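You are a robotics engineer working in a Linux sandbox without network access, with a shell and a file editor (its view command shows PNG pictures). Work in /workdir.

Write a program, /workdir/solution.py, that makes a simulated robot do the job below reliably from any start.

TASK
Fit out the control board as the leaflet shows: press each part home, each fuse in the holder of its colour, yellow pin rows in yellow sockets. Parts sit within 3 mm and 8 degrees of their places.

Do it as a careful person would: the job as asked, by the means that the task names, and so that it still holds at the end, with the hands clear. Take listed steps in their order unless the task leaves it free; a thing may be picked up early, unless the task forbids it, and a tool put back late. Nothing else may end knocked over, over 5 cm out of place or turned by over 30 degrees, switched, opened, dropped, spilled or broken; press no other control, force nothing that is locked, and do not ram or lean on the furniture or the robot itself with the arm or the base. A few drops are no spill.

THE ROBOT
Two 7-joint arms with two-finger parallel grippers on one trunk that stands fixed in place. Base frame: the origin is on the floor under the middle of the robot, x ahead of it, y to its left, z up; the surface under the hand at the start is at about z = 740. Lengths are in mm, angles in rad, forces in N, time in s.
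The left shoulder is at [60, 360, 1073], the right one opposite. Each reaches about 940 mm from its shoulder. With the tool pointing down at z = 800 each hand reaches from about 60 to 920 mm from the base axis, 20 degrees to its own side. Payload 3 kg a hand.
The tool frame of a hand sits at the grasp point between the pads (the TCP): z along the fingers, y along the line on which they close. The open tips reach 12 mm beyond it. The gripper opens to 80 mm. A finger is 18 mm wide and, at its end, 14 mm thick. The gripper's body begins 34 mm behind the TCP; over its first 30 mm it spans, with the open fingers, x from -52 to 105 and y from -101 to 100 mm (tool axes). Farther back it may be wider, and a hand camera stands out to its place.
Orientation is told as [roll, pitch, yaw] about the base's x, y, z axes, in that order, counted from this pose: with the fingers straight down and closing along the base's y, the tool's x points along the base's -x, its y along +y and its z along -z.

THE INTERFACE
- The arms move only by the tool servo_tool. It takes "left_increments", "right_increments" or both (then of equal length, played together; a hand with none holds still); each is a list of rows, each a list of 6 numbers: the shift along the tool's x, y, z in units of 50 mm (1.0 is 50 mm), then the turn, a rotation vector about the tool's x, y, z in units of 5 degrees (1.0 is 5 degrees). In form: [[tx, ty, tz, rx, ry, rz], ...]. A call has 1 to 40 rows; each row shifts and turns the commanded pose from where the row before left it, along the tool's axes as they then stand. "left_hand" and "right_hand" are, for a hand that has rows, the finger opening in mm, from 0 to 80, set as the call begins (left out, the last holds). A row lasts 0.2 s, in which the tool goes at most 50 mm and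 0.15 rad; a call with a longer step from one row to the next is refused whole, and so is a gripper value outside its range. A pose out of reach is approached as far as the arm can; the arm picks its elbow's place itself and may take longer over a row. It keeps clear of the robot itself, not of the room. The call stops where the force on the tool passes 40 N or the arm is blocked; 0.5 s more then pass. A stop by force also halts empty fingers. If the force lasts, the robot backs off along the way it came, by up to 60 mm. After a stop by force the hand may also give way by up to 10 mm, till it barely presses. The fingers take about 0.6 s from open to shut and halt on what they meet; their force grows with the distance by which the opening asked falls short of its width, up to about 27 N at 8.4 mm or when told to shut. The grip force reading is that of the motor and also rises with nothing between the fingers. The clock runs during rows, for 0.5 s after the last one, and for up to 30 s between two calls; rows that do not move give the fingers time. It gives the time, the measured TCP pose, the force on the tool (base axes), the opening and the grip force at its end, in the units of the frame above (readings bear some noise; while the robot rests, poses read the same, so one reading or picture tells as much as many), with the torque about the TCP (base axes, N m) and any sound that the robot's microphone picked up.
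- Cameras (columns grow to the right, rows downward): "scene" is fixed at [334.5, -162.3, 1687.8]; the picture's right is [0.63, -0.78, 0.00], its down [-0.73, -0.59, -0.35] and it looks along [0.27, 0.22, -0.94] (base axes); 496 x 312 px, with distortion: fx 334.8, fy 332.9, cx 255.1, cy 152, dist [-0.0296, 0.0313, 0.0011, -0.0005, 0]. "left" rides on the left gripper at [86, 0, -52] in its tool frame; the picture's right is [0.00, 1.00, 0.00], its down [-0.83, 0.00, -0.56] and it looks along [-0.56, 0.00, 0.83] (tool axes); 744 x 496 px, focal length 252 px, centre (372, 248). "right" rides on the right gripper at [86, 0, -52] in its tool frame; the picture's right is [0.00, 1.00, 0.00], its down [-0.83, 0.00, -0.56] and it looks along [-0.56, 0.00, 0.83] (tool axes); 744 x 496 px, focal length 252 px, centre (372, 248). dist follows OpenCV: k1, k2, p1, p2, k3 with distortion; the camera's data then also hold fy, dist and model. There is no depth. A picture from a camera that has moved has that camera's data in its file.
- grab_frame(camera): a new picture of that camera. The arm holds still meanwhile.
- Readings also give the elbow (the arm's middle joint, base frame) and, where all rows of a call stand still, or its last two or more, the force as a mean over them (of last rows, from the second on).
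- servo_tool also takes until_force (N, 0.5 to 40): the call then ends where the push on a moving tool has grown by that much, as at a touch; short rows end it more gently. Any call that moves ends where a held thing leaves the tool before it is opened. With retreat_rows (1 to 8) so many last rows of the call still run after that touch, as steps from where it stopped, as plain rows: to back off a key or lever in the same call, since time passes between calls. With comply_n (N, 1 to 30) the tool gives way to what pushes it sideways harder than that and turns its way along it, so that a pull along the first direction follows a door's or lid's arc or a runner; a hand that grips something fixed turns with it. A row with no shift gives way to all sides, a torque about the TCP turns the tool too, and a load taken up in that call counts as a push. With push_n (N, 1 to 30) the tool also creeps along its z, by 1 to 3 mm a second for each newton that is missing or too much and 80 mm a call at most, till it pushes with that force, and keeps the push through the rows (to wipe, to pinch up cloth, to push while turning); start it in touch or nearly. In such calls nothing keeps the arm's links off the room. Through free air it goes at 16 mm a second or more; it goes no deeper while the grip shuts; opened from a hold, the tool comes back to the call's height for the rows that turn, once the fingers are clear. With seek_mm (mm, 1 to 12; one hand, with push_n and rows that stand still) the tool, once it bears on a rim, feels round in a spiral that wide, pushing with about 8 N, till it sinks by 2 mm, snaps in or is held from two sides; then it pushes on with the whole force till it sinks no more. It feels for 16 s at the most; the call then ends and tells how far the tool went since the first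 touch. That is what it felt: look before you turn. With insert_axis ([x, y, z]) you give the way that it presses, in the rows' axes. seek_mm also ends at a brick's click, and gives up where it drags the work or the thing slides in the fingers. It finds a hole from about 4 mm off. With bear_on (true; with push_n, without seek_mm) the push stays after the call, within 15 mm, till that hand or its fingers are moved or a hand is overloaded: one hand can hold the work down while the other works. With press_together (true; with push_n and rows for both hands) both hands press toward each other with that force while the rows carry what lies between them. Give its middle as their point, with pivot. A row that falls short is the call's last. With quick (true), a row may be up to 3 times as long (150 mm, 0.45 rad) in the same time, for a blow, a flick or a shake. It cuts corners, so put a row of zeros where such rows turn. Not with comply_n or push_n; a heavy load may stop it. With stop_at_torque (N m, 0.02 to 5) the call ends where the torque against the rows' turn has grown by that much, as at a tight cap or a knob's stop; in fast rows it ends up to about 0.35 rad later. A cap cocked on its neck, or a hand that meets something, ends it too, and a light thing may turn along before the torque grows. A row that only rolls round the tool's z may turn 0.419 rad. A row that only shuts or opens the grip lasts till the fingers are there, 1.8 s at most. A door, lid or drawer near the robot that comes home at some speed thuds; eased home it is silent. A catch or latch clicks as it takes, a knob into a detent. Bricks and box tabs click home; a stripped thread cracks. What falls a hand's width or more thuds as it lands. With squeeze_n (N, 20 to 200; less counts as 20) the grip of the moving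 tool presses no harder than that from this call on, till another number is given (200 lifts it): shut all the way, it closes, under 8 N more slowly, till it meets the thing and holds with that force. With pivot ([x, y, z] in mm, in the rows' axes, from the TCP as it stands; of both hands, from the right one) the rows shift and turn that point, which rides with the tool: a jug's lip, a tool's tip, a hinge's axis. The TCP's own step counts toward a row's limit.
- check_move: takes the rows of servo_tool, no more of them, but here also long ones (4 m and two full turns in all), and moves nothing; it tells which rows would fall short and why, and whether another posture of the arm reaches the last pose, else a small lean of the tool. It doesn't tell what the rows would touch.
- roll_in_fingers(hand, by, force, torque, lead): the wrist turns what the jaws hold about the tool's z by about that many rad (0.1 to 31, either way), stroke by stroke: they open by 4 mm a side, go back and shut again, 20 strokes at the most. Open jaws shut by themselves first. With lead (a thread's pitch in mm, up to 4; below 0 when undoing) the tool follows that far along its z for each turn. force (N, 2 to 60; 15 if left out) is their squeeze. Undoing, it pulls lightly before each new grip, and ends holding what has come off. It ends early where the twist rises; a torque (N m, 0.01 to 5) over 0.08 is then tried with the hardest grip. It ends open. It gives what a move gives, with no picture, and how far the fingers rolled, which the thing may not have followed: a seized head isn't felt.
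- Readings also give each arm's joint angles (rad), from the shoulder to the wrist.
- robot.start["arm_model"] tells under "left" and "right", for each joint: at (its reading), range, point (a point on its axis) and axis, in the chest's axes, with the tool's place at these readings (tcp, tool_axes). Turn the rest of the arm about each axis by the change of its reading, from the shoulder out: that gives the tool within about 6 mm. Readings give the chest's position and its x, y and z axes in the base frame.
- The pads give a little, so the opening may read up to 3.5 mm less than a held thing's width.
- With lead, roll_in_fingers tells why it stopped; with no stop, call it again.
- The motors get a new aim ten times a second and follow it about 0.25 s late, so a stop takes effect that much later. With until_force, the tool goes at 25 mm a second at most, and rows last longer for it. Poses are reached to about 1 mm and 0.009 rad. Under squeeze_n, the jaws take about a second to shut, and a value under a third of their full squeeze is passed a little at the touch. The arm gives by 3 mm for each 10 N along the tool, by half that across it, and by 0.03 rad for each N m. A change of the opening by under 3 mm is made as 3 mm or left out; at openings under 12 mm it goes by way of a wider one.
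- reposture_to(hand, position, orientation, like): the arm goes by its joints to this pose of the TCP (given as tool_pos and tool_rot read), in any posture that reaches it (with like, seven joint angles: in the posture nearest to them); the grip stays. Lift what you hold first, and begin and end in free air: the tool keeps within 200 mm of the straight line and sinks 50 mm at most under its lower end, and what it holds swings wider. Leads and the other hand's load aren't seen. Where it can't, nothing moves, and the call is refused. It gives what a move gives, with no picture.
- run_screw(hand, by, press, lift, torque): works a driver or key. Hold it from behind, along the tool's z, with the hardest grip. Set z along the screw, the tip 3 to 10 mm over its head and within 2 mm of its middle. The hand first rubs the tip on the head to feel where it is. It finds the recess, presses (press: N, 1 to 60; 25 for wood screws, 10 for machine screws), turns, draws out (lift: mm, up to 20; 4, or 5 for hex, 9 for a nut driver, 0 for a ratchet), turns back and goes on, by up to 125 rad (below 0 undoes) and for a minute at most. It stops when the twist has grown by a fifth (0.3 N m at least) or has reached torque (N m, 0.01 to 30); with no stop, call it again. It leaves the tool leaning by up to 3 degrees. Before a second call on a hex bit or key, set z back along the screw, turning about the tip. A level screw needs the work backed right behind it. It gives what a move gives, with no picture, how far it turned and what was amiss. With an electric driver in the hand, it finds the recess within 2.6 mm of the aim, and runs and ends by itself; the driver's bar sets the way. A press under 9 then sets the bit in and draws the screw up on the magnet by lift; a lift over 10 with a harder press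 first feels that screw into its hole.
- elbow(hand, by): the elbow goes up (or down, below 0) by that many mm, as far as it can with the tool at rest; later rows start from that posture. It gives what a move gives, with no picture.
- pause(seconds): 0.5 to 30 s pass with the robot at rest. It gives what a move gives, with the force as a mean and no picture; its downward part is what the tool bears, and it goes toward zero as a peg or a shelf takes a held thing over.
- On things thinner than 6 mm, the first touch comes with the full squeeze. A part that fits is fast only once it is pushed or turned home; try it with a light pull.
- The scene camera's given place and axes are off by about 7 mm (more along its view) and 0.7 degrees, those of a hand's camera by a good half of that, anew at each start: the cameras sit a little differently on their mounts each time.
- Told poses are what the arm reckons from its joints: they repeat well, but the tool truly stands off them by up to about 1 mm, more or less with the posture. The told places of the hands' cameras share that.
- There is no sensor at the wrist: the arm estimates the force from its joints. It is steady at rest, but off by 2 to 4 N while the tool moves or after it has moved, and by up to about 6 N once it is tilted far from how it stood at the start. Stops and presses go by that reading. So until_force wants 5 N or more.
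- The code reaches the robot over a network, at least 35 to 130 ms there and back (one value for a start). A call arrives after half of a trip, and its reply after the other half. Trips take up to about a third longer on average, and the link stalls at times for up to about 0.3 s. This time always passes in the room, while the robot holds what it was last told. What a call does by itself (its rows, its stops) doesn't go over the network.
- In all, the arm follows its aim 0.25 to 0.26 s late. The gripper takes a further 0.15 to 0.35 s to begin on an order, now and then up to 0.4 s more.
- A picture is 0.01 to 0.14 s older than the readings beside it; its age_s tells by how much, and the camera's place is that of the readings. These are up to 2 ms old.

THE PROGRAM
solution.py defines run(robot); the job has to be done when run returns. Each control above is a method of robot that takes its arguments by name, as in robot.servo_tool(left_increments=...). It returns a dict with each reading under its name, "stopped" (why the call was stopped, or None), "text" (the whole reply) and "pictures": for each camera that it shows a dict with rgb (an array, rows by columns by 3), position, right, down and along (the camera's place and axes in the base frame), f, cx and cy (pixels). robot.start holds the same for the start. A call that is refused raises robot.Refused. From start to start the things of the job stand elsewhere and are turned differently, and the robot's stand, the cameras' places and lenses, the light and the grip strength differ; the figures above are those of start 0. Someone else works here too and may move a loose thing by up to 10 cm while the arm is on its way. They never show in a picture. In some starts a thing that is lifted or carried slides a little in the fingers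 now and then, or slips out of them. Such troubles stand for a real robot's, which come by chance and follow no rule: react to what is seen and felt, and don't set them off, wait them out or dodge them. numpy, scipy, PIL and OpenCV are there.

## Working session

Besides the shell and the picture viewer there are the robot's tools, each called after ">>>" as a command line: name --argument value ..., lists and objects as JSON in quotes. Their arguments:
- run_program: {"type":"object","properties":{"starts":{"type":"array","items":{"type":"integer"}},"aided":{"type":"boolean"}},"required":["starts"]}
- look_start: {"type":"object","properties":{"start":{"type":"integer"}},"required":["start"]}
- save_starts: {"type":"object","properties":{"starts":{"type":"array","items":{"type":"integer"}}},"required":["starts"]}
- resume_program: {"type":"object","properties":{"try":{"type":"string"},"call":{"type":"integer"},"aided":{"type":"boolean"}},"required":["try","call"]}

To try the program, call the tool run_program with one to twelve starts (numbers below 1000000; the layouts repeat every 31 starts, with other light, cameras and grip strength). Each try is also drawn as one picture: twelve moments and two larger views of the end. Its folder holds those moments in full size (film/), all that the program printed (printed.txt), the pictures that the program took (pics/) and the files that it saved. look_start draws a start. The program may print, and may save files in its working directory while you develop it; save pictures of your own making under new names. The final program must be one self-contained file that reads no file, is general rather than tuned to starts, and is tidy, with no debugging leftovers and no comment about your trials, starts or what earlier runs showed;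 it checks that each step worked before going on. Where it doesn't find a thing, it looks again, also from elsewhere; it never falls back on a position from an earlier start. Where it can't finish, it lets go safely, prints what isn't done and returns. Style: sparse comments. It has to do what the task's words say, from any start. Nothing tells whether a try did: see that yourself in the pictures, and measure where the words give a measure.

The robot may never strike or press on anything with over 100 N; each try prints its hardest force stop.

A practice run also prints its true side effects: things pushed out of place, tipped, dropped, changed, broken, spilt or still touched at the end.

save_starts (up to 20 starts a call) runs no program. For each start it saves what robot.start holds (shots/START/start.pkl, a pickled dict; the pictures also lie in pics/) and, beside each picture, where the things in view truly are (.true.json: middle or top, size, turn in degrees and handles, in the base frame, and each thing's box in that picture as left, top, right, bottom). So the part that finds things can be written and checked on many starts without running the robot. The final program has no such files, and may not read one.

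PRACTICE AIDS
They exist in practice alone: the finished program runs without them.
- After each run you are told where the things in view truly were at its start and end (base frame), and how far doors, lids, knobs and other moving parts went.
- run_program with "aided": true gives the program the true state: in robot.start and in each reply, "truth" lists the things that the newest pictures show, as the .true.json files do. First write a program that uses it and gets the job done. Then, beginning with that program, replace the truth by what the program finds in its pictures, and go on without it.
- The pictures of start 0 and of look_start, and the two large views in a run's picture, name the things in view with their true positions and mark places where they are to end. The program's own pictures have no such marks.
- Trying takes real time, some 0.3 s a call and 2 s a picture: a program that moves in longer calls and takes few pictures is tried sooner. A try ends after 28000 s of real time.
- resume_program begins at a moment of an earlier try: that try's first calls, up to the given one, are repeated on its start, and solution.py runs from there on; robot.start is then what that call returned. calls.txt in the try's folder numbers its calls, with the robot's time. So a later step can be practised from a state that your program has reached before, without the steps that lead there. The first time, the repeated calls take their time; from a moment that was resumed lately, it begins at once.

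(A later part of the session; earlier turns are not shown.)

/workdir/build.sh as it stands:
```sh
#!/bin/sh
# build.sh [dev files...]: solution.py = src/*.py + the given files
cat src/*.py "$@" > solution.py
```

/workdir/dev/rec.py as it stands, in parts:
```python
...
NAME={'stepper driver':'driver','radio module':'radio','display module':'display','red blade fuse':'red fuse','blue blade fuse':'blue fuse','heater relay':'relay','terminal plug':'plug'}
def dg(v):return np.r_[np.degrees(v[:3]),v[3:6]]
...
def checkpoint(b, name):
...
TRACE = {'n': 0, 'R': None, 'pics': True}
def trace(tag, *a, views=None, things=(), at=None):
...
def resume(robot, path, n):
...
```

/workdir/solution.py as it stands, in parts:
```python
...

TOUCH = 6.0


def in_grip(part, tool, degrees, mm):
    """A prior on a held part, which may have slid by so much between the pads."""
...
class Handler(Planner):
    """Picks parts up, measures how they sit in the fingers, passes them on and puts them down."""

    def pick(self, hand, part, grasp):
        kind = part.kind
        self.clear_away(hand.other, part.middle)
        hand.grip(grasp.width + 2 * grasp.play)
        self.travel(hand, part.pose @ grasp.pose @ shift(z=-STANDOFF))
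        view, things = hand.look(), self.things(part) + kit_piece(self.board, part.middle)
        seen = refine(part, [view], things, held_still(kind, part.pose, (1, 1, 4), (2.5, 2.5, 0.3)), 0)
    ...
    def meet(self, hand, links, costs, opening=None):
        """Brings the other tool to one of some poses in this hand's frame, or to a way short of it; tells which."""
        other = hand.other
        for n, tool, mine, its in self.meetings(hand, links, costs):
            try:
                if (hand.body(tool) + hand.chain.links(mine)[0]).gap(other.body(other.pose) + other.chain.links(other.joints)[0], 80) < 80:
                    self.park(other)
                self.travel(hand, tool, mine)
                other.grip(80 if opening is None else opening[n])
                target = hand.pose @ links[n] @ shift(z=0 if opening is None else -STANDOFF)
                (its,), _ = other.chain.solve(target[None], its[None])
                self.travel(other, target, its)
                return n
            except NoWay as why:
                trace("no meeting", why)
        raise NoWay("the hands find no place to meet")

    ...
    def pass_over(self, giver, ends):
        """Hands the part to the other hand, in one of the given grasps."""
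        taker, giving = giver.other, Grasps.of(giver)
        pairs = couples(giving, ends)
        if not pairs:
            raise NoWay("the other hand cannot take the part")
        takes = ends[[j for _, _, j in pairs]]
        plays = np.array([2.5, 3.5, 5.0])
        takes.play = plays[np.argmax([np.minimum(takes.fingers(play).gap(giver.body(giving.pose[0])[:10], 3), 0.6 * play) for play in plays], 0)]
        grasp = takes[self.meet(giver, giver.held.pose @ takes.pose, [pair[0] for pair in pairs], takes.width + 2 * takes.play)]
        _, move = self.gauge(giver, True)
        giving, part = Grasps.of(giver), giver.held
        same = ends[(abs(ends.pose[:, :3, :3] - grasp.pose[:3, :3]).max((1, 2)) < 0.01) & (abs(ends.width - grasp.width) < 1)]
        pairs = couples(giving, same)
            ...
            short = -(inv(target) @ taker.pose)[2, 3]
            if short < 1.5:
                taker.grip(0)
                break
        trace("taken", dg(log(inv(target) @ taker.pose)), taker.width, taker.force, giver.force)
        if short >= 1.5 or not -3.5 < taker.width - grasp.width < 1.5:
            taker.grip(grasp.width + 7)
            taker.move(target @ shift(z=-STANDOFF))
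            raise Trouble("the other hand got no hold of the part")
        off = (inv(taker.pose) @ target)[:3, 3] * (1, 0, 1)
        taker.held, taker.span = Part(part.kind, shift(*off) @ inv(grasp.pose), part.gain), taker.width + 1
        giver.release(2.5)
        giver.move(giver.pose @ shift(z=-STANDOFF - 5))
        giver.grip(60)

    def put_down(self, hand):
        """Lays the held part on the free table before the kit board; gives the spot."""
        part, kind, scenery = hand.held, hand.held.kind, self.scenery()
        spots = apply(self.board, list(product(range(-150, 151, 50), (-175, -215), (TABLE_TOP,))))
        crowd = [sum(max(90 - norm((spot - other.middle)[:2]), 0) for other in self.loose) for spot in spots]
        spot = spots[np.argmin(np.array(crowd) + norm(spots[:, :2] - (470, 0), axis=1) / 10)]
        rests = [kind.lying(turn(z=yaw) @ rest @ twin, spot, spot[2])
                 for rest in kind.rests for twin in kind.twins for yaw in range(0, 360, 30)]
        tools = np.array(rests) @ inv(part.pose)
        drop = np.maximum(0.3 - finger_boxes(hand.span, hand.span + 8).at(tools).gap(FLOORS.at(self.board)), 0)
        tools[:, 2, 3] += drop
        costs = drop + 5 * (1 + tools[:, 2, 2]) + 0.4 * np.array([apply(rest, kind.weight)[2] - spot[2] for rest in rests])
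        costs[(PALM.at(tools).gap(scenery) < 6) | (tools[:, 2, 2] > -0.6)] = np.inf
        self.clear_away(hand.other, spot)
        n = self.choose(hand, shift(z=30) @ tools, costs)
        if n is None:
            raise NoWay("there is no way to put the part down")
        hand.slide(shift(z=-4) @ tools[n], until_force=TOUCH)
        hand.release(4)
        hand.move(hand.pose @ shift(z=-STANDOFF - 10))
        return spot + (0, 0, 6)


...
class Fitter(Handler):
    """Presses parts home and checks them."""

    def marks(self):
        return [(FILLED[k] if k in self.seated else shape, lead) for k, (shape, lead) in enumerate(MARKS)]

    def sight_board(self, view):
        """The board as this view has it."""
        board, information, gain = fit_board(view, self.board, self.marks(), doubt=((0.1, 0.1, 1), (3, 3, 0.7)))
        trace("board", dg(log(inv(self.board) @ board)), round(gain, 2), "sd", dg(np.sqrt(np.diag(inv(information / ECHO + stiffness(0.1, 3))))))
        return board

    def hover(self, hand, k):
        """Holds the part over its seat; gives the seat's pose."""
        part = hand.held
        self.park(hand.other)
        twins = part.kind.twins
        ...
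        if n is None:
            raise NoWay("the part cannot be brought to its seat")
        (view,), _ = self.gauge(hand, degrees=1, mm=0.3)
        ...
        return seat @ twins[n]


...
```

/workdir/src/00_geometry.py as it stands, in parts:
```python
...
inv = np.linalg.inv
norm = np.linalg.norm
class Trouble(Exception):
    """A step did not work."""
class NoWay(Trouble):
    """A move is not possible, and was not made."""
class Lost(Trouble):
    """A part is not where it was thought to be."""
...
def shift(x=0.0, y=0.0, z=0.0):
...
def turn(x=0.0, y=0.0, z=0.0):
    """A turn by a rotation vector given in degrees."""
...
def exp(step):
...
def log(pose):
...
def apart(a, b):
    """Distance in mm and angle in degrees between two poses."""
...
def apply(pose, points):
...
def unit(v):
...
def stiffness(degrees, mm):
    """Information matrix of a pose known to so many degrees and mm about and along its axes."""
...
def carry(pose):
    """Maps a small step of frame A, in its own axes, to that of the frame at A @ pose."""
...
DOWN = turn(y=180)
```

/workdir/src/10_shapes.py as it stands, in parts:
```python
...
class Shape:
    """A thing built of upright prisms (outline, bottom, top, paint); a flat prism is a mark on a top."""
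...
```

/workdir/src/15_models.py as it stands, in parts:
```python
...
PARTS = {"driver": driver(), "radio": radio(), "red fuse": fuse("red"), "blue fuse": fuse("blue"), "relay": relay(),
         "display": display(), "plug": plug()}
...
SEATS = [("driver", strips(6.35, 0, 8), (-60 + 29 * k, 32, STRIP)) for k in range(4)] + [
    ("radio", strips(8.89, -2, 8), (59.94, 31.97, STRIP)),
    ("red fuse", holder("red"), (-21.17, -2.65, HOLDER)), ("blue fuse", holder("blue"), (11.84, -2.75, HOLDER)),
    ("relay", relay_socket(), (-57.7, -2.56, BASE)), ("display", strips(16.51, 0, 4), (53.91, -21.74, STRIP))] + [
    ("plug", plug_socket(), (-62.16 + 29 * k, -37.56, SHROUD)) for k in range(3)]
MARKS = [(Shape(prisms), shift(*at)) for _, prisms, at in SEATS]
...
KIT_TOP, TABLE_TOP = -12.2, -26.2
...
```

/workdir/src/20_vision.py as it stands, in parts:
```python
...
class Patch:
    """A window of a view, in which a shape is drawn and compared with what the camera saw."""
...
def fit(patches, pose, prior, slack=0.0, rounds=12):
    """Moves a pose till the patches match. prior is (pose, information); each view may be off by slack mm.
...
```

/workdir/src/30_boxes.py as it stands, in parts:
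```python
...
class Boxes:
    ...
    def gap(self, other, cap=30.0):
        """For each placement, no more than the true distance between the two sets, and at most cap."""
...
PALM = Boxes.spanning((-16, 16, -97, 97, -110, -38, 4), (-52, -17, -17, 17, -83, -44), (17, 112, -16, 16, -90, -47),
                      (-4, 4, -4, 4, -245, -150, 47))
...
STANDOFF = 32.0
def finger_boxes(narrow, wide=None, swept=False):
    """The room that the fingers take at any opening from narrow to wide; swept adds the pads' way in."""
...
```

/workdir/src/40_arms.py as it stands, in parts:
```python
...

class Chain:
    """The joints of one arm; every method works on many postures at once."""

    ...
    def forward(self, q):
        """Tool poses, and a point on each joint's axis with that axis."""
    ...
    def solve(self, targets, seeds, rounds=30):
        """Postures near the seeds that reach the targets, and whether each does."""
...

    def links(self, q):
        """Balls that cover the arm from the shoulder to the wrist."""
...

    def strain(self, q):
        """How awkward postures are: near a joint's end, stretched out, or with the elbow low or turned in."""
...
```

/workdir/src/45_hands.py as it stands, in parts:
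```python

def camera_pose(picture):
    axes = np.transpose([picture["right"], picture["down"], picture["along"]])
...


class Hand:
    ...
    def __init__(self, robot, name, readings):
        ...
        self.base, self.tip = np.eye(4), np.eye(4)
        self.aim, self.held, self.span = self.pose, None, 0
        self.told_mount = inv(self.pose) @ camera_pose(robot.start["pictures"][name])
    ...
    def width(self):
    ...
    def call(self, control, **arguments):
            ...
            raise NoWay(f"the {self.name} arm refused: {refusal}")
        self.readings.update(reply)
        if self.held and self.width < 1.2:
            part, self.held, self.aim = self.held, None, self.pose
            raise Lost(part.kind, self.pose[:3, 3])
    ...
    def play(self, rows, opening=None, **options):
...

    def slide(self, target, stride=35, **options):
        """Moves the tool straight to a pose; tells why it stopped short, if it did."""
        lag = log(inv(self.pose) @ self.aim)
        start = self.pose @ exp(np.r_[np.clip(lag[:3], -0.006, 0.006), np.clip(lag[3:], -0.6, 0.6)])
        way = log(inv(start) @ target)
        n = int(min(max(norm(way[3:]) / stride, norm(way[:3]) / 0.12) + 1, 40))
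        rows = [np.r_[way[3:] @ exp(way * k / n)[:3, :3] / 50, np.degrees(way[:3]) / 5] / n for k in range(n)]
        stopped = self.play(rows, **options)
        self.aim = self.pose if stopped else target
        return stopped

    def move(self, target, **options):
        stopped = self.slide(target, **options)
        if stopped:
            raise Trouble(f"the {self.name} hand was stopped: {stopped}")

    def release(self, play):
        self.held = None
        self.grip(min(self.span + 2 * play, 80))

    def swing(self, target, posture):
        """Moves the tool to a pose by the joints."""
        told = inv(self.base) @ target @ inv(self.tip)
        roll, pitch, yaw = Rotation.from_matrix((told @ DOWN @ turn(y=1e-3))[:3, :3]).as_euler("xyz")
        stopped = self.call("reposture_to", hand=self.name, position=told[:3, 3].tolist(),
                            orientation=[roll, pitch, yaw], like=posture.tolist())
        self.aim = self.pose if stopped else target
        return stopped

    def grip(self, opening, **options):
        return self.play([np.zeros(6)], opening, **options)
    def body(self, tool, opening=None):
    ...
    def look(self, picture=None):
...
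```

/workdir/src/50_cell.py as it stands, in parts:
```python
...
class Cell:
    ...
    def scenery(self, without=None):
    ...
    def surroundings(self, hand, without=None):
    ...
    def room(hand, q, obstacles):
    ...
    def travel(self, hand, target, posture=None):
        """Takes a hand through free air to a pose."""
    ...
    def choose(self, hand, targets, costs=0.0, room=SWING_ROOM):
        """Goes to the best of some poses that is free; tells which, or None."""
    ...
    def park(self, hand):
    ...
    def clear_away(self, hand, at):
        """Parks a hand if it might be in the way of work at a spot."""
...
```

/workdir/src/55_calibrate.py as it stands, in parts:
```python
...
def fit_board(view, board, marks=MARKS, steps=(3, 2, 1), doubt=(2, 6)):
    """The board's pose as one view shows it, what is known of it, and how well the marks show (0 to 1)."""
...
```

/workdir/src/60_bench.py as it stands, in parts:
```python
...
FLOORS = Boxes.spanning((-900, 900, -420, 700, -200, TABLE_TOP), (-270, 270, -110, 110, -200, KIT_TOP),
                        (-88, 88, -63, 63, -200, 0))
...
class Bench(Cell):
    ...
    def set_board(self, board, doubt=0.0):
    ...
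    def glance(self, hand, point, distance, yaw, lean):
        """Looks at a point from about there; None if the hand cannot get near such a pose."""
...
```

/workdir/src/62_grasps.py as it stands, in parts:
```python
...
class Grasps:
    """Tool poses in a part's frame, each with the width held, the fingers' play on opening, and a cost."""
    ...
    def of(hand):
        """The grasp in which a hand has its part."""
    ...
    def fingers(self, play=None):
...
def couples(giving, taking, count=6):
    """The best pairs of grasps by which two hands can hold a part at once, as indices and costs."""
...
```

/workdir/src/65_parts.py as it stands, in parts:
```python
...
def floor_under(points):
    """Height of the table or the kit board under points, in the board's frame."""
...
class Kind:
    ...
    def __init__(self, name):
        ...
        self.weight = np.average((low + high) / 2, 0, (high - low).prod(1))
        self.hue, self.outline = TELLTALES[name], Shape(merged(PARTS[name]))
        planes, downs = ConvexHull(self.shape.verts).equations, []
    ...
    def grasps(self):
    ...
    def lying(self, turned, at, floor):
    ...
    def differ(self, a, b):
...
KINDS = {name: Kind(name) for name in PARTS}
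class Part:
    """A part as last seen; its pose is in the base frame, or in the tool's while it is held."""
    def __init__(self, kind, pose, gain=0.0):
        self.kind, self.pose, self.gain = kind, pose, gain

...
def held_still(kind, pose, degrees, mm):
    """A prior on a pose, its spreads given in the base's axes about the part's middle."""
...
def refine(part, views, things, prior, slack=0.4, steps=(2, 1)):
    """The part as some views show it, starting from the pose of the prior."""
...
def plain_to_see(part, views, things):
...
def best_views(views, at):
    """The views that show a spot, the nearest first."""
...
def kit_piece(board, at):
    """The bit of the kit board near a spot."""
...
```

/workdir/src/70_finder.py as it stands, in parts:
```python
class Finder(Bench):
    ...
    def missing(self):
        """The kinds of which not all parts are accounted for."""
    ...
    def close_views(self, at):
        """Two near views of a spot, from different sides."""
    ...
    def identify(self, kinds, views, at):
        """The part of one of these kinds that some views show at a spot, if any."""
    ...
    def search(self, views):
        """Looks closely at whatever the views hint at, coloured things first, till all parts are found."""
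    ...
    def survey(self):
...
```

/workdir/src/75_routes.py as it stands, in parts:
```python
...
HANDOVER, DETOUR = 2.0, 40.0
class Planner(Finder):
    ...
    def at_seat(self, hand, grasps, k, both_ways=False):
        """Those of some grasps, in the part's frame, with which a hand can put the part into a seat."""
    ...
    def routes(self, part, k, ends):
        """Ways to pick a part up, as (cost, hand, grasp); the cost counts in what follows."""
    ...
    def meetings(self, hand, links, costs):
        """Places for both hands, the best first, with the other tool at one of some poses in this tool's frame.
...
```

```bash
cd /workdir; export OMP_NUM_THREADS=1
python3 - <<'E'
p='src/45_hands.py';t=open(p).read()
a=t.index('    def slide(');b=t.index('    def move(')
t=t[:a]+'''    def slide(self, target, stride=35, **options):
        """Moves the tool straight to a pose; tells why it stopped short, if it did."""
        lag = log(inv(self.pose) @ self.aim) * 0.65
        start = self.pose @ exp(np.r_[np.clip(lag[:3], -0.008, 0.008), np.clip(lag[3:], -1, 1)])
        way = log(inv(start) @ target)
        n = int(min(max(norm(way[3:]) / stride, norm(way[:3]) / 0.12) + 1, 40))
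        rows = [np.r_[way[3:] @ exp(way * k / n)[:3, :3] / 50, np.degrees(way[:3]) / 5] / n for k in range(n)]
        stopped = self.play(rows, **options)
        done = (inv(start) @ self.pose)[:3, 3] @ way[3:] / max(way[3:] @ way[3:], 1e-6)
        self.aim = start @ exp(way * done) if stopped else target
        return stopped

    def touch(self, target, early):
        """Moves gently to a pose or a touch; tells by how many mm it fell short. A stop earlier than that is tried again."""
        way = unit((target - self.pose)[:3, 3])
        for force in (TOUCH, TOUCH + 3):
            self.slide(target, until_force=force)
            short = (target - self.pose)[:3, 3] @ way
            if short < early:
                break
        return short

    def push(self, force, travel, **options):
        """Presses straight down, leaning in so that the arm's give does not drag the work; tells if a snap was heard."""
        way = unit(self.chain.give(self.joints, (0, 0, -force)) - (0, 0, travel))
        self.play([np.zeros(6)] * 3, push_n=force, insert_axis=(way @ self.pose[:3, :3]).tolist(), **options)
        self.aim = self.pose
        return "snap" in self.heard or "click" in self.heard

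'''+t[b:]
t=t.replace('''        self.readings.update(reply)
''','''        self.readings.update(reply)
        self.heard = " ".join(line for line in reply["text"].splitlines() if line.startswith("heard"))
''').replace("self.aim, self.held, self.span = self.pose, None, 0","self.aim, self.held, self.span, self.heard = self.pose, None, 0, \"\"")
t=t.replace('''        self.aim = self.pose if stopped else target
        return stopped

    def grip''','''        self.aim = self.pose
        return stopped

    def grip''')
t=t.replace('''def camera_pose(''','''TOUCH = 6.0


def camera_pose(''')
open(p,'w').write(t)
p='src/40_arms.py';t=open(p).read()
t=t.replace('''    def links(self, q):''','''    def give(self, q, force):
        """How far the aim has to lead the tool for the tool to exert a force."""
        (tool,), (points,), (axes,) = self.forward(q)
        slopes = np.cross(axes, tool[:3, 3] - points)
        return slopes.T @ (slopes @ force / JOINT_STIFFNESS)

    def links(self, q):''').replace('''class Chain:''','''JOINT_STIFFNESS = np.array([3, 3, 3, 3, 2, 2, 2]) * 1e6


class Chain:''')
open(p,'w').write(t)
p='src/65_parts.py';t=open(p).read()
t=t.replace("self.kind, self.pose, self.gain = kind, pose, gain","self.kind, self.pose, self.gain, self.tries = kind, pose, gain, 0")
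t=t.replace("        self.hue, self.outline =","        self.pins, self.top = -low[:, 2].min(), high[:, 2].max()\n        self.hue, self.outline =")
open(p,'w').write(t)
p='src/70_finder.py';t=open(p).read()
t+='''
    def look_for(self, kind, at):
        """Finds a part again: where it should be, then round there, then all over the bench."""
        at = np.r_[at[:2], self.board[2, 3] + floor_under(apply(inv(self.board), at)) + 6]
        views = self.close_views(at)
        part = self.identify([kind], best_views(views, at), at) if best_views(views, at) else None
        if part:
            self.loose.append(part)
            return
        hand = self.hands[int(at[1] < self.board[1, 3])]
        self.clear_away(hand.other, at)
        self.search(views + [view for view in (self.glance(hand, at, 210, yaw, 12) for yaw in (-40, 40)) if view])
        if kind in self.missing():
            self.survey()
'''
open(p,'w').write(t)
E
cat > src/80_handling.py <<'E'


# ---------------------------------------------------------------- handling a part

def held_patches(part, views, pose, things, step, lead=None):
    points = apply(pose, part.kind.shape.verts)
    patches = [Patch(view, part.kind.shape, points, 2 + 4 * step, step, 3, things + view.things, strict=0.2, lead=lead)
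               for view in views]
    return [patch for patch in patches if not patch.empty]


def refit_held(hand, view, start, degrees, mm, depth, things=(), steps=(2, 1)):
    """A held part as the hand's own camera shows it; it may have slid so far between the pads, or along the line of sight."""
    part = hand.held
    middle = shift(*part.middle)
    sight = unit(part.middle - hand.mount[:3, 3])
    spring = stiffness((0.7, degrees, 0.7), (mm, 0.3, mm))
    spring[3:, 3:] += np.outer(sight, sight) / depth ** 2
    link = carry(inv(part.pose) @ middle)
    pose = view.tool @ start
    for step in steps:
        patches = held_patches(part, [view], pose, list(things), step)
        pose = fit(patches, pose, (view.tool @ part.pose, link.T @ spring @ link))[0]
    return Part(part.kind, inv(view.tool) @ pose, min((patch.gain(pose) for patch in patches), default=0))


class Handler(Planner):
    """Picks parts up, measures how they sit in the fingers, passes them on and puts them down."""

    def take(self, hand, part, grasp, target):
        """Notes that the fingers have shut on a part, for which they were aimed at a target."""
        off = (inv(hand.pose) @ target)[:3, 3] * (1, 0, 1)
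        hand.held, hand.span = Part(part.kind, shift(*off) @ inv(grasp.pose), part.gain), hand.width + 1

    def pick(self, hand, part, grasp):
        kind, opening = part.kind, grasp.width + 2 * grasp.play
        self.clear_away(hand.other, part.middle)
        hand.grip(opening)
        self.travel(hand, part.pose @ grasp.pose @ shift(z=-STANDOFF))
        view, things = hand.look(), self.things(part) + kit_piece(self.board, part.middle)
        seen = refine(part, [view], things, held_still(kind, part.pose, (1, 1, 4), (2.5, 2.5, 0.3)), 0)
        trace("hover", seen.middle - part.middle, part.gain, seen.gain, views=[view], things=[(kind.shape, seen.pose)])
        self.loose.remove(part)
        if not plain_to_see(seen, [view], things) or kind.differ(seen.pose, part.pose)[0] > 4:
            raise Lost(kind, part.middle)
        target = seen.pose @ grasp.pose
        deeper = 2.5 * (finger_boxes(grasp.width).at(target).gap(FLOORS.at(self.board)) < 2)
        hand.move(target @ shift(z=6 - STANDOFF))
        there = hand.touch(target @ shift(z=deeper), 2.5 + deeper) < 2.5 + deeper
        trace("down", dg(log(inv(target) @ hand.pose)), deeper, hand.force)
        if there:
            hand.grip(0)
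        trace("grip", hand.width, grasp.width)
        if not there or hand.width < min(grasp.width / 2, 7):
            hand.grip(opening)
            hand.move(target @ shift(z=-STANDOFF))
            raise Lost(kind, part.middle)
        self.take(hand, part, grasp, target)
        hand.move(shift(z=45) @ hand.pose)

    def free_spot(self):
        """A clear place on the table before the kit board."""
        spots = apply(self.board, list(product(range(-200, 201, 40), (-180, -215), (TABLE_TOP,))))
        crowd = [sum(max(90 - norm((spot - part.middle)[:2]), 0) for part in self.loose) for spot in spots]
        return spots[np.argmin(np.array(crowd) + norm(spots[:, :2] - (470, 0), axis=1) / 10)]

    def gauge(self, hand, slid=False):
        """Measures a held part against the bare table; tells whether it is plain how it sits."""
        part, spot, poses = hand.held, self.free_spot(), []
        for yaw, tilt in product(range(0, 360, 30), (0, 20, 35)):
            turned = turn(z=yaw) @ DOWN @ turn(y=-tilt)
            sight = apply(turned, part.middle - hand.mount[:3, 3])
            poses.append(shift(*spot + sight * 70 / sight[2]) @ turned @ shift(*-part.middle))
        self.clear_away(hand.other, spot)
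        self.choose(hand, poses)
        view = hand.look()
        seen = refit_held(hand, view, part.pose, 3, 3, 3 if slid else 0.8)
        if slid or seen.gain < 0.25 or max(np.divide(part.kind.differ(seen.pose, part.pose), (2, 5))) > 1:
            middle = shift(*part.middle)
            starts = [middle @ shift(x, 0, z) @ turn(y=tilt) @ inv(middle) @ part.pose
                      for x, z in ((0, 0), (2, 3), (-2, -3)) for tilt in (0, -15, 15)]
            tried = [refit_held(hand, view, start, 15, 5, 3, steps=(3, 2)) for start in starts]
            best = max(tried, key=lambda guess: guess.gain)
            loose = refit_held(hand, view, best.pose, 15, 5, 3, steps=(1,))
            trace("loose", loose.gain, seen.gain)
            seen = loose if loose.gain > seen.gain + 0.02 else seen
        trace("gauge", hand.name, (seen.pose - part.pose)[:3, 3], dg(log(seen.pose @ inv(part.pose)))[:3], seen.gain,
              views=[view], things=[(part.kind.shape, view.tool @ seen.pose)])
        hand.held = seen
        return seen.gain > 0.12

    def meet(self, giver, takes, costs):
        """Brings the hands together for one of some grasps; gives that and two views of the part by the taker."""
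        taker, links = giver.other, giver.held.pose @ takes.pose
        for n, tool, mine, its in self.meetings(giver, links, costs):
            try:
                idle = taker.body(taker.pose) + taker.chain.links(taker.joints)[0]
                if (giver.body(tool) + giver.chain.links(mine)[0]).gap(idle, 80) < 80:
                    self.park(taker)
                self.travel(giver, tool, mine)
                taker.grip(takes.width[n] + 2 * takes.play[n])
                near = giver.pose @ links[n] @ shift(z=-STANDOFF)
                asides = np.array([near @ shift(0, y, z) for y, z in ((40, -20), (-40, -20), (0, -40))])
                q, found = taker.chain.solve(asides, np.tile(its, (3, 1)))
                best = np.argmax(found * self.room(taker, q, self.surroundings(taker)).clip(0, 22) - taker.chain.strain(q))
                self.travel(taker, asides[best], q[best])
                views = [taker.look()]
                taker.move(near @ shift(z=-12))
                taker.move(near)
                return takes[n], views + [taker.look()]
            except NoWay as why:
                trace("no meeting", why)
        raise NoWay("the hands find no place to meet")

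    def pass_over(self, giver, ends):
        """Hands the part to the other hand, in one of the given grasps."""
        taker, part, giving = giver.other, giver.held, Grasps.of(giver)
        pairs = couples(giving, ends)
        if not pairs:
            raise NoWay("the other hand cannot take the part")
        takes, plays = ends[[j for _, _, j in pairs]], np.array([2.5, 3.5, 5.0])
        holder = (PALM + finger_boxes(giver.width)).at(giving.pose[0])
        takes.play = plays[np.argmax([np.minimum(takes.fingers(play).gap(holder), 0.6 * play) for play in plays], 0)]
        grasp, views = self.meet(giver, takes, [cost for cost, _, _ in pairs])
        tool = giver.pose
        for step in (3, 2, 1):
            pair = [(shape, tool @ lead) for shape, lead in fingers(giver.width)]
            patches = held_patches(part, views, tool @ part.pose, pair, step, part.pose)
            tool = fit(patches, tool, (giver.pose, stiffness(0.7, 1.5)))[0]
        target = tool @ part.pose @ grasp.pose
        trace("spot", dg(log(inv(giver.pose) @ tool)), [round(p.gain(tool), 2) for p in patches], "grasp", grasp.pose[:3, 3],
              grasp.pose[:3, 2], grasp.width, grasp.play, pairs[0][0], views=views, things=[(part.kind.shape, tool @ part.pose)] + pair)
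        if apart(tool, giver.pose)[0] > 4.5:
            raise Trouble("the part is not where the hands should meet")
        taker.move(target @ shift(z=8 - STANDOFF))
        there = taker.touch(target, 2) < 2
        if there:
            taker.grip(0)
        trace("taken", dg(log(inv(target) @ taker.pose)), taker.width, taker.force, giver.force)
        if not there or not -3.5 < taker.width - grasp.width < 1.5:
            taker.grip(grasp.width + 2 * grasp.play)
            taker.move(target @ shift(z=-STANDOFF - 10))
            raise Trouble("the other hand got no hold of the part")
        self.take(taker, part, grasp, target)
        giver.release(2.5)
        giver.move(giver.pose @ shift(z=-STANDOFF - 15))

    def put_down(self, hand):
        """Lays the held part on the free table, and looks how it lies."""
        part, kind, spot = hand.held, hand.held.kind, self.free_spot()
        rests = [kind.lying(turn(z=yaw) @ rest @ twin, spot, spot[2])
                 for rest in kind.rests for twin in kind.twins for yaw in range(0, 360, 30)]
        tools = np.array(rests) @ inv(part.pose)
        drop = np.maximum(0.3 - finger_boxes(hand.span, hand.span + 8).at(tools).gap(FLOORS.at(self.board)), 0)
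        tools[:, 2, 3] += drop
        costs = drop + 5 * (1 + tools[:, 2, 2]) + 0.4 * np.array([apply(rest, kind.weight)[2] - spot[2] for rest in rests])
        costs[(PALM.at(tools).gap(self.scenery()) < 6) | (tools[:, 2, 2] > -0.6)] = np.inf
        self.clear_away(hand.other, spot)
        n = self.choose(hand, shift(z=35) @ tools, costs)
        if n is None:
            raise NoWay("there is no way to put the part down")
        hand.touch(shift(z=-4) @ tools[n], 12)
        trace("laid", (hand.pose - tools[n])[:3, 3], drop[n])
        hand.release(4)
        hand.move(hand.pose @ shift(z=-STANDOFF - 10))
        self.look_for(kind, spot)
E
cat > src/85_seating.py <<'E'


# ---------------------------------------------------------------- seating a part

FILLED = [Shape(prisms + PARTS[name]) for name, prisms, _ in SEATS]
PUSH = 30.0


class Fitter(Handler):
    """Presses parts home and checks them."""

    def marks(self):
        return [(FILLED[k] if k in self.seated else shape, lead) for k, (shape, lead) in enumerate(MARKS)]

    def sight_board(self, view):
        """The board as this view has it; if it has been pushed, the parts that lie on the kit have gone along."""
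        board, _, gain = fit_board(view, self.board, self.marks(), doubt=((0.1, 0.1, 1), (3, 3, 0.7)))
        trace("board", dg(log(inv(self.board) @ board)), round(gain, 2))
        step = log(inv(self.board) @ board) * (0, 0, 1, 1, 1, 0)
        moved = self.board @ exp(step * (0.7 if norm(step[3:]) > 1 else 0.3))
        for part in self.loose:
            if floor_under(apply(inv(self.board), part.middle)) == KIT_TOP:
                part.pose = moved @ inv(self.board) @ part.pose
        self.set_board(moved)
        return board

    def hover(self, hand, k):
        """Holds the part over its seat; gives the seat's pose, or None if the part has slid on the way."""
        part, twins = hand.held, hand.held.kind.twins
        self.park(hand.other)
        tools = np.array([self.seat(k) @ twin @ inv(part.pose) for twin in twins])
        n = self.choose(hand, shift(z=35) @ tools, np.where(PALM.at(tools).gap(self.scenery()) > 4, 0, np.inf))
        if n is None:
            raise NoWay("the part cannot be brought to its seat")
        view = hand.look()
        seen = refit_held(hand, view, part.pose, 1, 2, 0.1)
        trace("check", (seen.pose - part.pose)[:3, 3], dg(log(seen.pose @ inv(part.pose)))[:3], seen.gain,
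              views=[view], things=[(part.kind.shape, view.tool @ seen.pose)])
        view.things.append((part.kind.shape, view.tool @ seen.pose))
        seat = self.sight_board(view) @ MARKS[k][1]
        trace("seat", views=[view], things=[(MARKS[k][0], seat)], at=seat[:3, 3])
        if norm((seen.pose - part.pose)[:3, 3]) < 0.9:
            return seat @ twins[n]

    def insert(self, hand, k):
        seat = self.hover(hand, k)
        if seat is None:
            self.gauge(hand, slid=True)
            seat = self.hover(hand, k)
        if seat is None:
            raise Trouble("the part does not stay put in the fingers")
        part = hand.held
        pins, sight = part.kind.pins, apply(inv(part.pose), hand.mount[:3, 3])
        ahead = unit(sight[:2])
        aside = np.array([-ahead[1], ahead[0]])

        def where():
            return (inv(seat) @ hand.pose @ part.pose)[:3, 3]

        for a, b in ((0, 0), (0.8, 0), (-0.8, 0), (0, 0.7), (0, -0.7), (1.5, 0), (-1.5, 0)):
            aim = seat @ shift(*a * ahead + b * aside)
            for height in (7, 2, 4, 2, 4, 2):
                hand.move(aim @ shift(z=pins + height) @ inv(part.pose))
                if height == 2 and norm(where()[:2] - a * ahead - b * aside) < 0.4:
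                    break
            before = where()
            hand.touch(aim @ shift(z=-0.5) @ inv(part.pose), pins + 2)
            touched = where()
            snapped = hand.push(PUSH, max(touched[2], 0))
            trace("push", (a, b), before, touched, where(), hand.force, hand.heard, hand.width)
            if snapped or where()[2] < pins - 1.5:
                break
        else:
            hand.move(shift(z=30) @ hand.pose)
            raise Trouble("the part does not go in")
        grasp = Grasps.of(hand).moved(hand.pose @ part.pose)
        plays = np.array([2, 3, 4])
        hand.release(plays[np.argmax([min(grasp.fingers(play).gap(self.scenery())[0] + 1, play) for play in plays])])
        hand.move(hand.pose @ shift(z=-STANDOFF))
        self.seated[k] = part
        view = hand.look()
        seat = self.sight_board(view) @ MARKS[k][1]
        patches = lambda pose, step: held_patches(part, [view], pose, [(MARKS[k][0], seat)] + [t for t in self.things() if norm(t[1][:3, 3] - seat[:3, 3]) > 8], step)
        pose = seat
        for step in (2, 1):
            pose = fit(patches(pose, step), pose, (seat, stiffness((3, 3, 0.5), (0.2, 0.2, 3))))[0]
        trace("seated", dg(log(inv(seat) @ pose)), patches(pose, 1)[0].gain(pose), views=[view], things=[(part.kind.shape, seat)])
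E
cat > src/90_job.py <<'E'


# ---------------------------------------------------------------- the job

class Job(Fitter):
    def fetch(self, k, ends):
        """Picks up the easiest of the parts for a seat; gives the hand and whether the grasp is fit for more than carrying."""
        kind = KINDS[SEATS[k][0]]
        if not any(part.kind is kind for part in self.loose):
            self.survey()
        ways = [(cost + 10 * part.tries, hand, part, grasp) for part in self.loose if part.kind is kind
                for cost, hand, grasp in self.routes(part, k, ends)[:1]]
        if not ways:
            raise NoWay(f"there is no {kind.name} to be had")
        cost, hand, part, grasp = min(ways, key=lambda way: way[0])
        trace("route", k, kind.name, cost, hand.name, part.middle.round(), np.degrees(np.arccos(part.pose[2, 2].clip(-1, 1))))
        part.tries += 1
        self.pick(hand, part, grasp)
        return hand, cost - 10 * part.tries + 10 < DETOUR

    def deliver(self, hand, k, ends):
        if not len(self.at_seat(hand, Grasps.of(hand), k)):
            self.pass_over(hand, ends[hand.other])
            hand = hand.other
            if not self.gauge(hand):
                raise NoWay("it is not plain how the part is held")
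        self.insert(hand, k)

    def fit_out(self, k):
        kind = KINDS[SEATS[k][0]]
        ends = {hand: self.at_seat(hand, kind.grasps, k, True) for hand in self.hands}
        for _ in range(4):
            try:
                holders = [hand for hand in self.hands if hand.held]
                hand, sound = (holders[0], False) if holders else self.fetch(k, ends)
                if sound and self.gauge(hand):
                    self.deliver(hand, k, ends)
                    return
                self.put_down(hand)
            except Lost as lost:
                trace("LOST", lost)
                self.look_for(lost.kind, lost.at)
            except Trouble as why:
                trace("TROUBLE", why)
E
cat > dev/x8.py <<'E'
def report(R,b,k):
    P=b.seated.get(k);c=apply(b.seat(k),KINDS[SEATS[k][0]].shape.centre)
    print('==',k,SEATS[k][0],[(np.round(t['centre']-c,1).tolist(),t['yaw'],t['tilt']) for t in R.truth if t['name'] in NAME and norm(t['centre']-c)<12],'t',R.last.get('t'),flush=True)
def run(robot):
    R,b=resume(robot,'/workdir/runs/017_start17/ck140.pkl',140);b.__class__=Job;TRACE['dump']=1
    for p in b.loose:p.tries=0
    for k in range(12):
        t0=time.time();b.fit_out(k);report(R,b,k);checkpoint(b,f'ck{R.n}');print('ck',R.n,round(time.time()-t0))
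        if k not in b.seated:break
E
./build.sh dev/rec.py dev/x8.py; python3 -c "import solution"
```

```text
(no output)
```

>>> resume_program --try "017_start17" --call 140 --aided true

```text
start 17: the program crashed; ended at 296 s after 31 calls; force stops 0; side effects: none; picture: runs/022_start17/film.png
truly, at the start (base frame, mm): stepper driver middle [849.0, 189.0, 747.0], turned 43.0 degrees; stepper driver middle [809.0, 160.0, 761.0], turned -163.0 degrees; stepper driver middle [728.0, 242.0, 751.0], turned 93.0 degrees; stepper driver middle [722.0, -175.0, 761.0], turned -168.0 degrees; radio module middle [859.0, -200.0, 747.0], turned -153.0 degrees; display module middle [805.0, -89.0, 761.0], turned 88.0 degrees; red blade fuse middle [790.0, -26.0, 756.0], turned -93.0 degrees; blue blade fuse middle [791.0, -266.0, 756.0], turned 65.0 degrees; heater relay middle [617.0, -264.0, 762.0], turned -72.0 degrees; terminal plug middle [727.0, -349.0, 746.0], turned 108.0 degrees; terminal plug middle [640.0, 105.0, 760.0], turned -10.0 degrees; terminal plug middle [556.0, -357.0, 748.0], turned -15.0 degrees; teal t-shirt middle [692.0, -533.0, 784.0], its own corners (two of the hem, then the upper outer ends) [[701.0, -627.0, 743.0], [673.0, -523.0, 742.0], [821.0, -614.0, 752.0], [633.0, -602.0, 741.0]], the middle of its top edge [725.0, -423.0, 745.0], 12% lying open; control board middle [705.0, -40.0, 765.0], turned -90.0 degrees; control kit board middle [705.0, -40.0, 753.0], turned -90.0 degrees
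truly, at the end (base frame, mm): stepper driver middle [849.0, 189.0, 747.0], turned 43.0 degrees; stepper driver middle [809.0, 160.0, 761.0], turned -163.0 degrees; stepper driver middle [727.0, 17.0, 779.0], turned -89.0 degrees; stepper driver middle [722.0, -175.0, 761.0], turned -168.0 degrees; radio module middle [859.0, -200.0, 747.0], turned -153.0 degrees; display module middle [805.0, -89.0, 761.0], turned 88.0 degrees; red blade fuse middle [790.0, -26.0, 756.0], turned -93.0 degrees; blue blade fuse middle [791.0, -266.0, 756.0], turned 65.0 degrees; heater relay middle [617.0, -264.0, 762.0], turned -72.0 degrees; terminal plug middle [727.0, -349.0, 746.0], turned 108.0 degrees; terminal plug middle [640.0, 105.0, 760.0], turned -10.0 degrees; terminal plug middle [556.0, -357.0, 748.0], turned -15.0 degrees; teal t-shirt middle [692.0, -533.0, 784.0], its own corners (two of the hem, then the upper outer ends) [[701.0, -627.0, 743.0], [673.0, -523.0, 742.0], [821.0, -614.0, 752.0], [633.0, -602.0, 741.0]], the middle of its top edge [725.0, -423.0, 745.0], 12% lying open
.py", line 2127, in fit_out
    self.deliver(hand, k, ends)
    ~~~~~~~~~~~~^^^^^^^^^^^^^^^
  File "solution.py", line 2117, in deliver
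    self.insert(hand, k)
    ~~~~~~~~~~~^^^^^^^^^
  File "solution.py", line 2049, in insert
    seat = self.hover(hand, k)
  File "solution.py", line 2035, in hover
    n = self.choose(hand, shift(z=35) @ tools, np.where(PALM.at(tools).gap(self.scenery()) > 4, 0, np.inf))
  File "solution.py", line 989, in choose
    self.travel(hand, targets[free[k]], q[k])
    ~~~~~~~~~~~^^^^^^^^^^^^^^^^^^^^^^^^^^^^^^
  File "solution.py", line 970, in travel
    stopped = hand.swing(hand.chain.forward(nodes[b])[0][0] if b else target, nodes[b])
  File "solution.py", line 860, in swing
    stopped = self.call("reposture_to", hand=self.name, position=told[:3, 3].tolist(),
                        orientation=[roll, pitch, yaw], like=posture.tolist())
  File "solution.py", line 810, in call
    raise Lost(part.kind, self.pose[:3, 3])
<run_path>.Lost: the driver is no longer at [735.  16. 829.]

During handling of the above exception, another exception occurred:

Traceback (most recent call last):
  File "solution.py", line 2215, in run
    t0=time.time();b.fit_out(k);report(R,b,k);checkpoint(b,f'ck{R.n}');print('ck',R.n,round(time.time()-t0))
                   ~~~~~~~~~^^^
  File "solution.py", line 2132, in fit_out
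    self.look_for(lost.kind, lost.at)
    ~~~~~~~~~~~~~^^^^^^^^^^^^^^^^^^^^
  File "solution.py", line 1764, in look_for
    self.search(views + [view for view in (self.glance(hand, at, 210, yaw, 12) for yaw in (-40, 40)) if view])
    ~~~~~~~~~~~^^^^^^^^^^^^^^^^^^^^^^^^^^^^^^^^^^^^^^^^^^^^^^^^^^^^^^^^^^^^^^^^^^^^^^^^^^^^^^^^^^^^^^^^^^^^^^^
  File "solution.py", line 1745, in search
    part = self.identify(kinds, best_views(close, at) + best_views(views[:-len(close) or None], at), at)
  File "solution.py", line 1722, in identify
    guesses = [guess for kind in kinds for guess in shortlist(kind, views, things, self.board, at)]
                                                    ~~~~~~~~~^^^^^^^^^^^^^^^^^^^^^^^^^^^^^^^^^^^^^
  File "solution.py", line 1615, in shortlist
    score, guesses = score.reshape(len(poses), -1), []
                     ^^^^^^^^^^^^^
AttributeError: 'int' object has no attribute 'reshape'
```

```bash
cd /workdir && wc -l src/*.py && cat build.sh
```

```text
   107 src/00_geometry.py
    92 src/10_shapes.py
   107 src/15_models.py
   284 src/20_vision.py
    93 src/30_boxes.py
    74 src/40_arms.py
   127 src/45_hands.py
   120 src/50_cell.py
    98 src/55_calibrate.py
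   119 src/60_bench.py
   134 src/62_grasps.py
   322 src/65_parts.py
    89 src/70_finder.py
    71 src/75_routes.py
   166 src/80_handling.py
    87 src/85_seating.py
    44 src/90_job.py
  2134 total
#!/bin/sh
# build.sh [dev files...]: solution.py = src/*.py + the given files
cat src/*.py "$@" > solution.py
```

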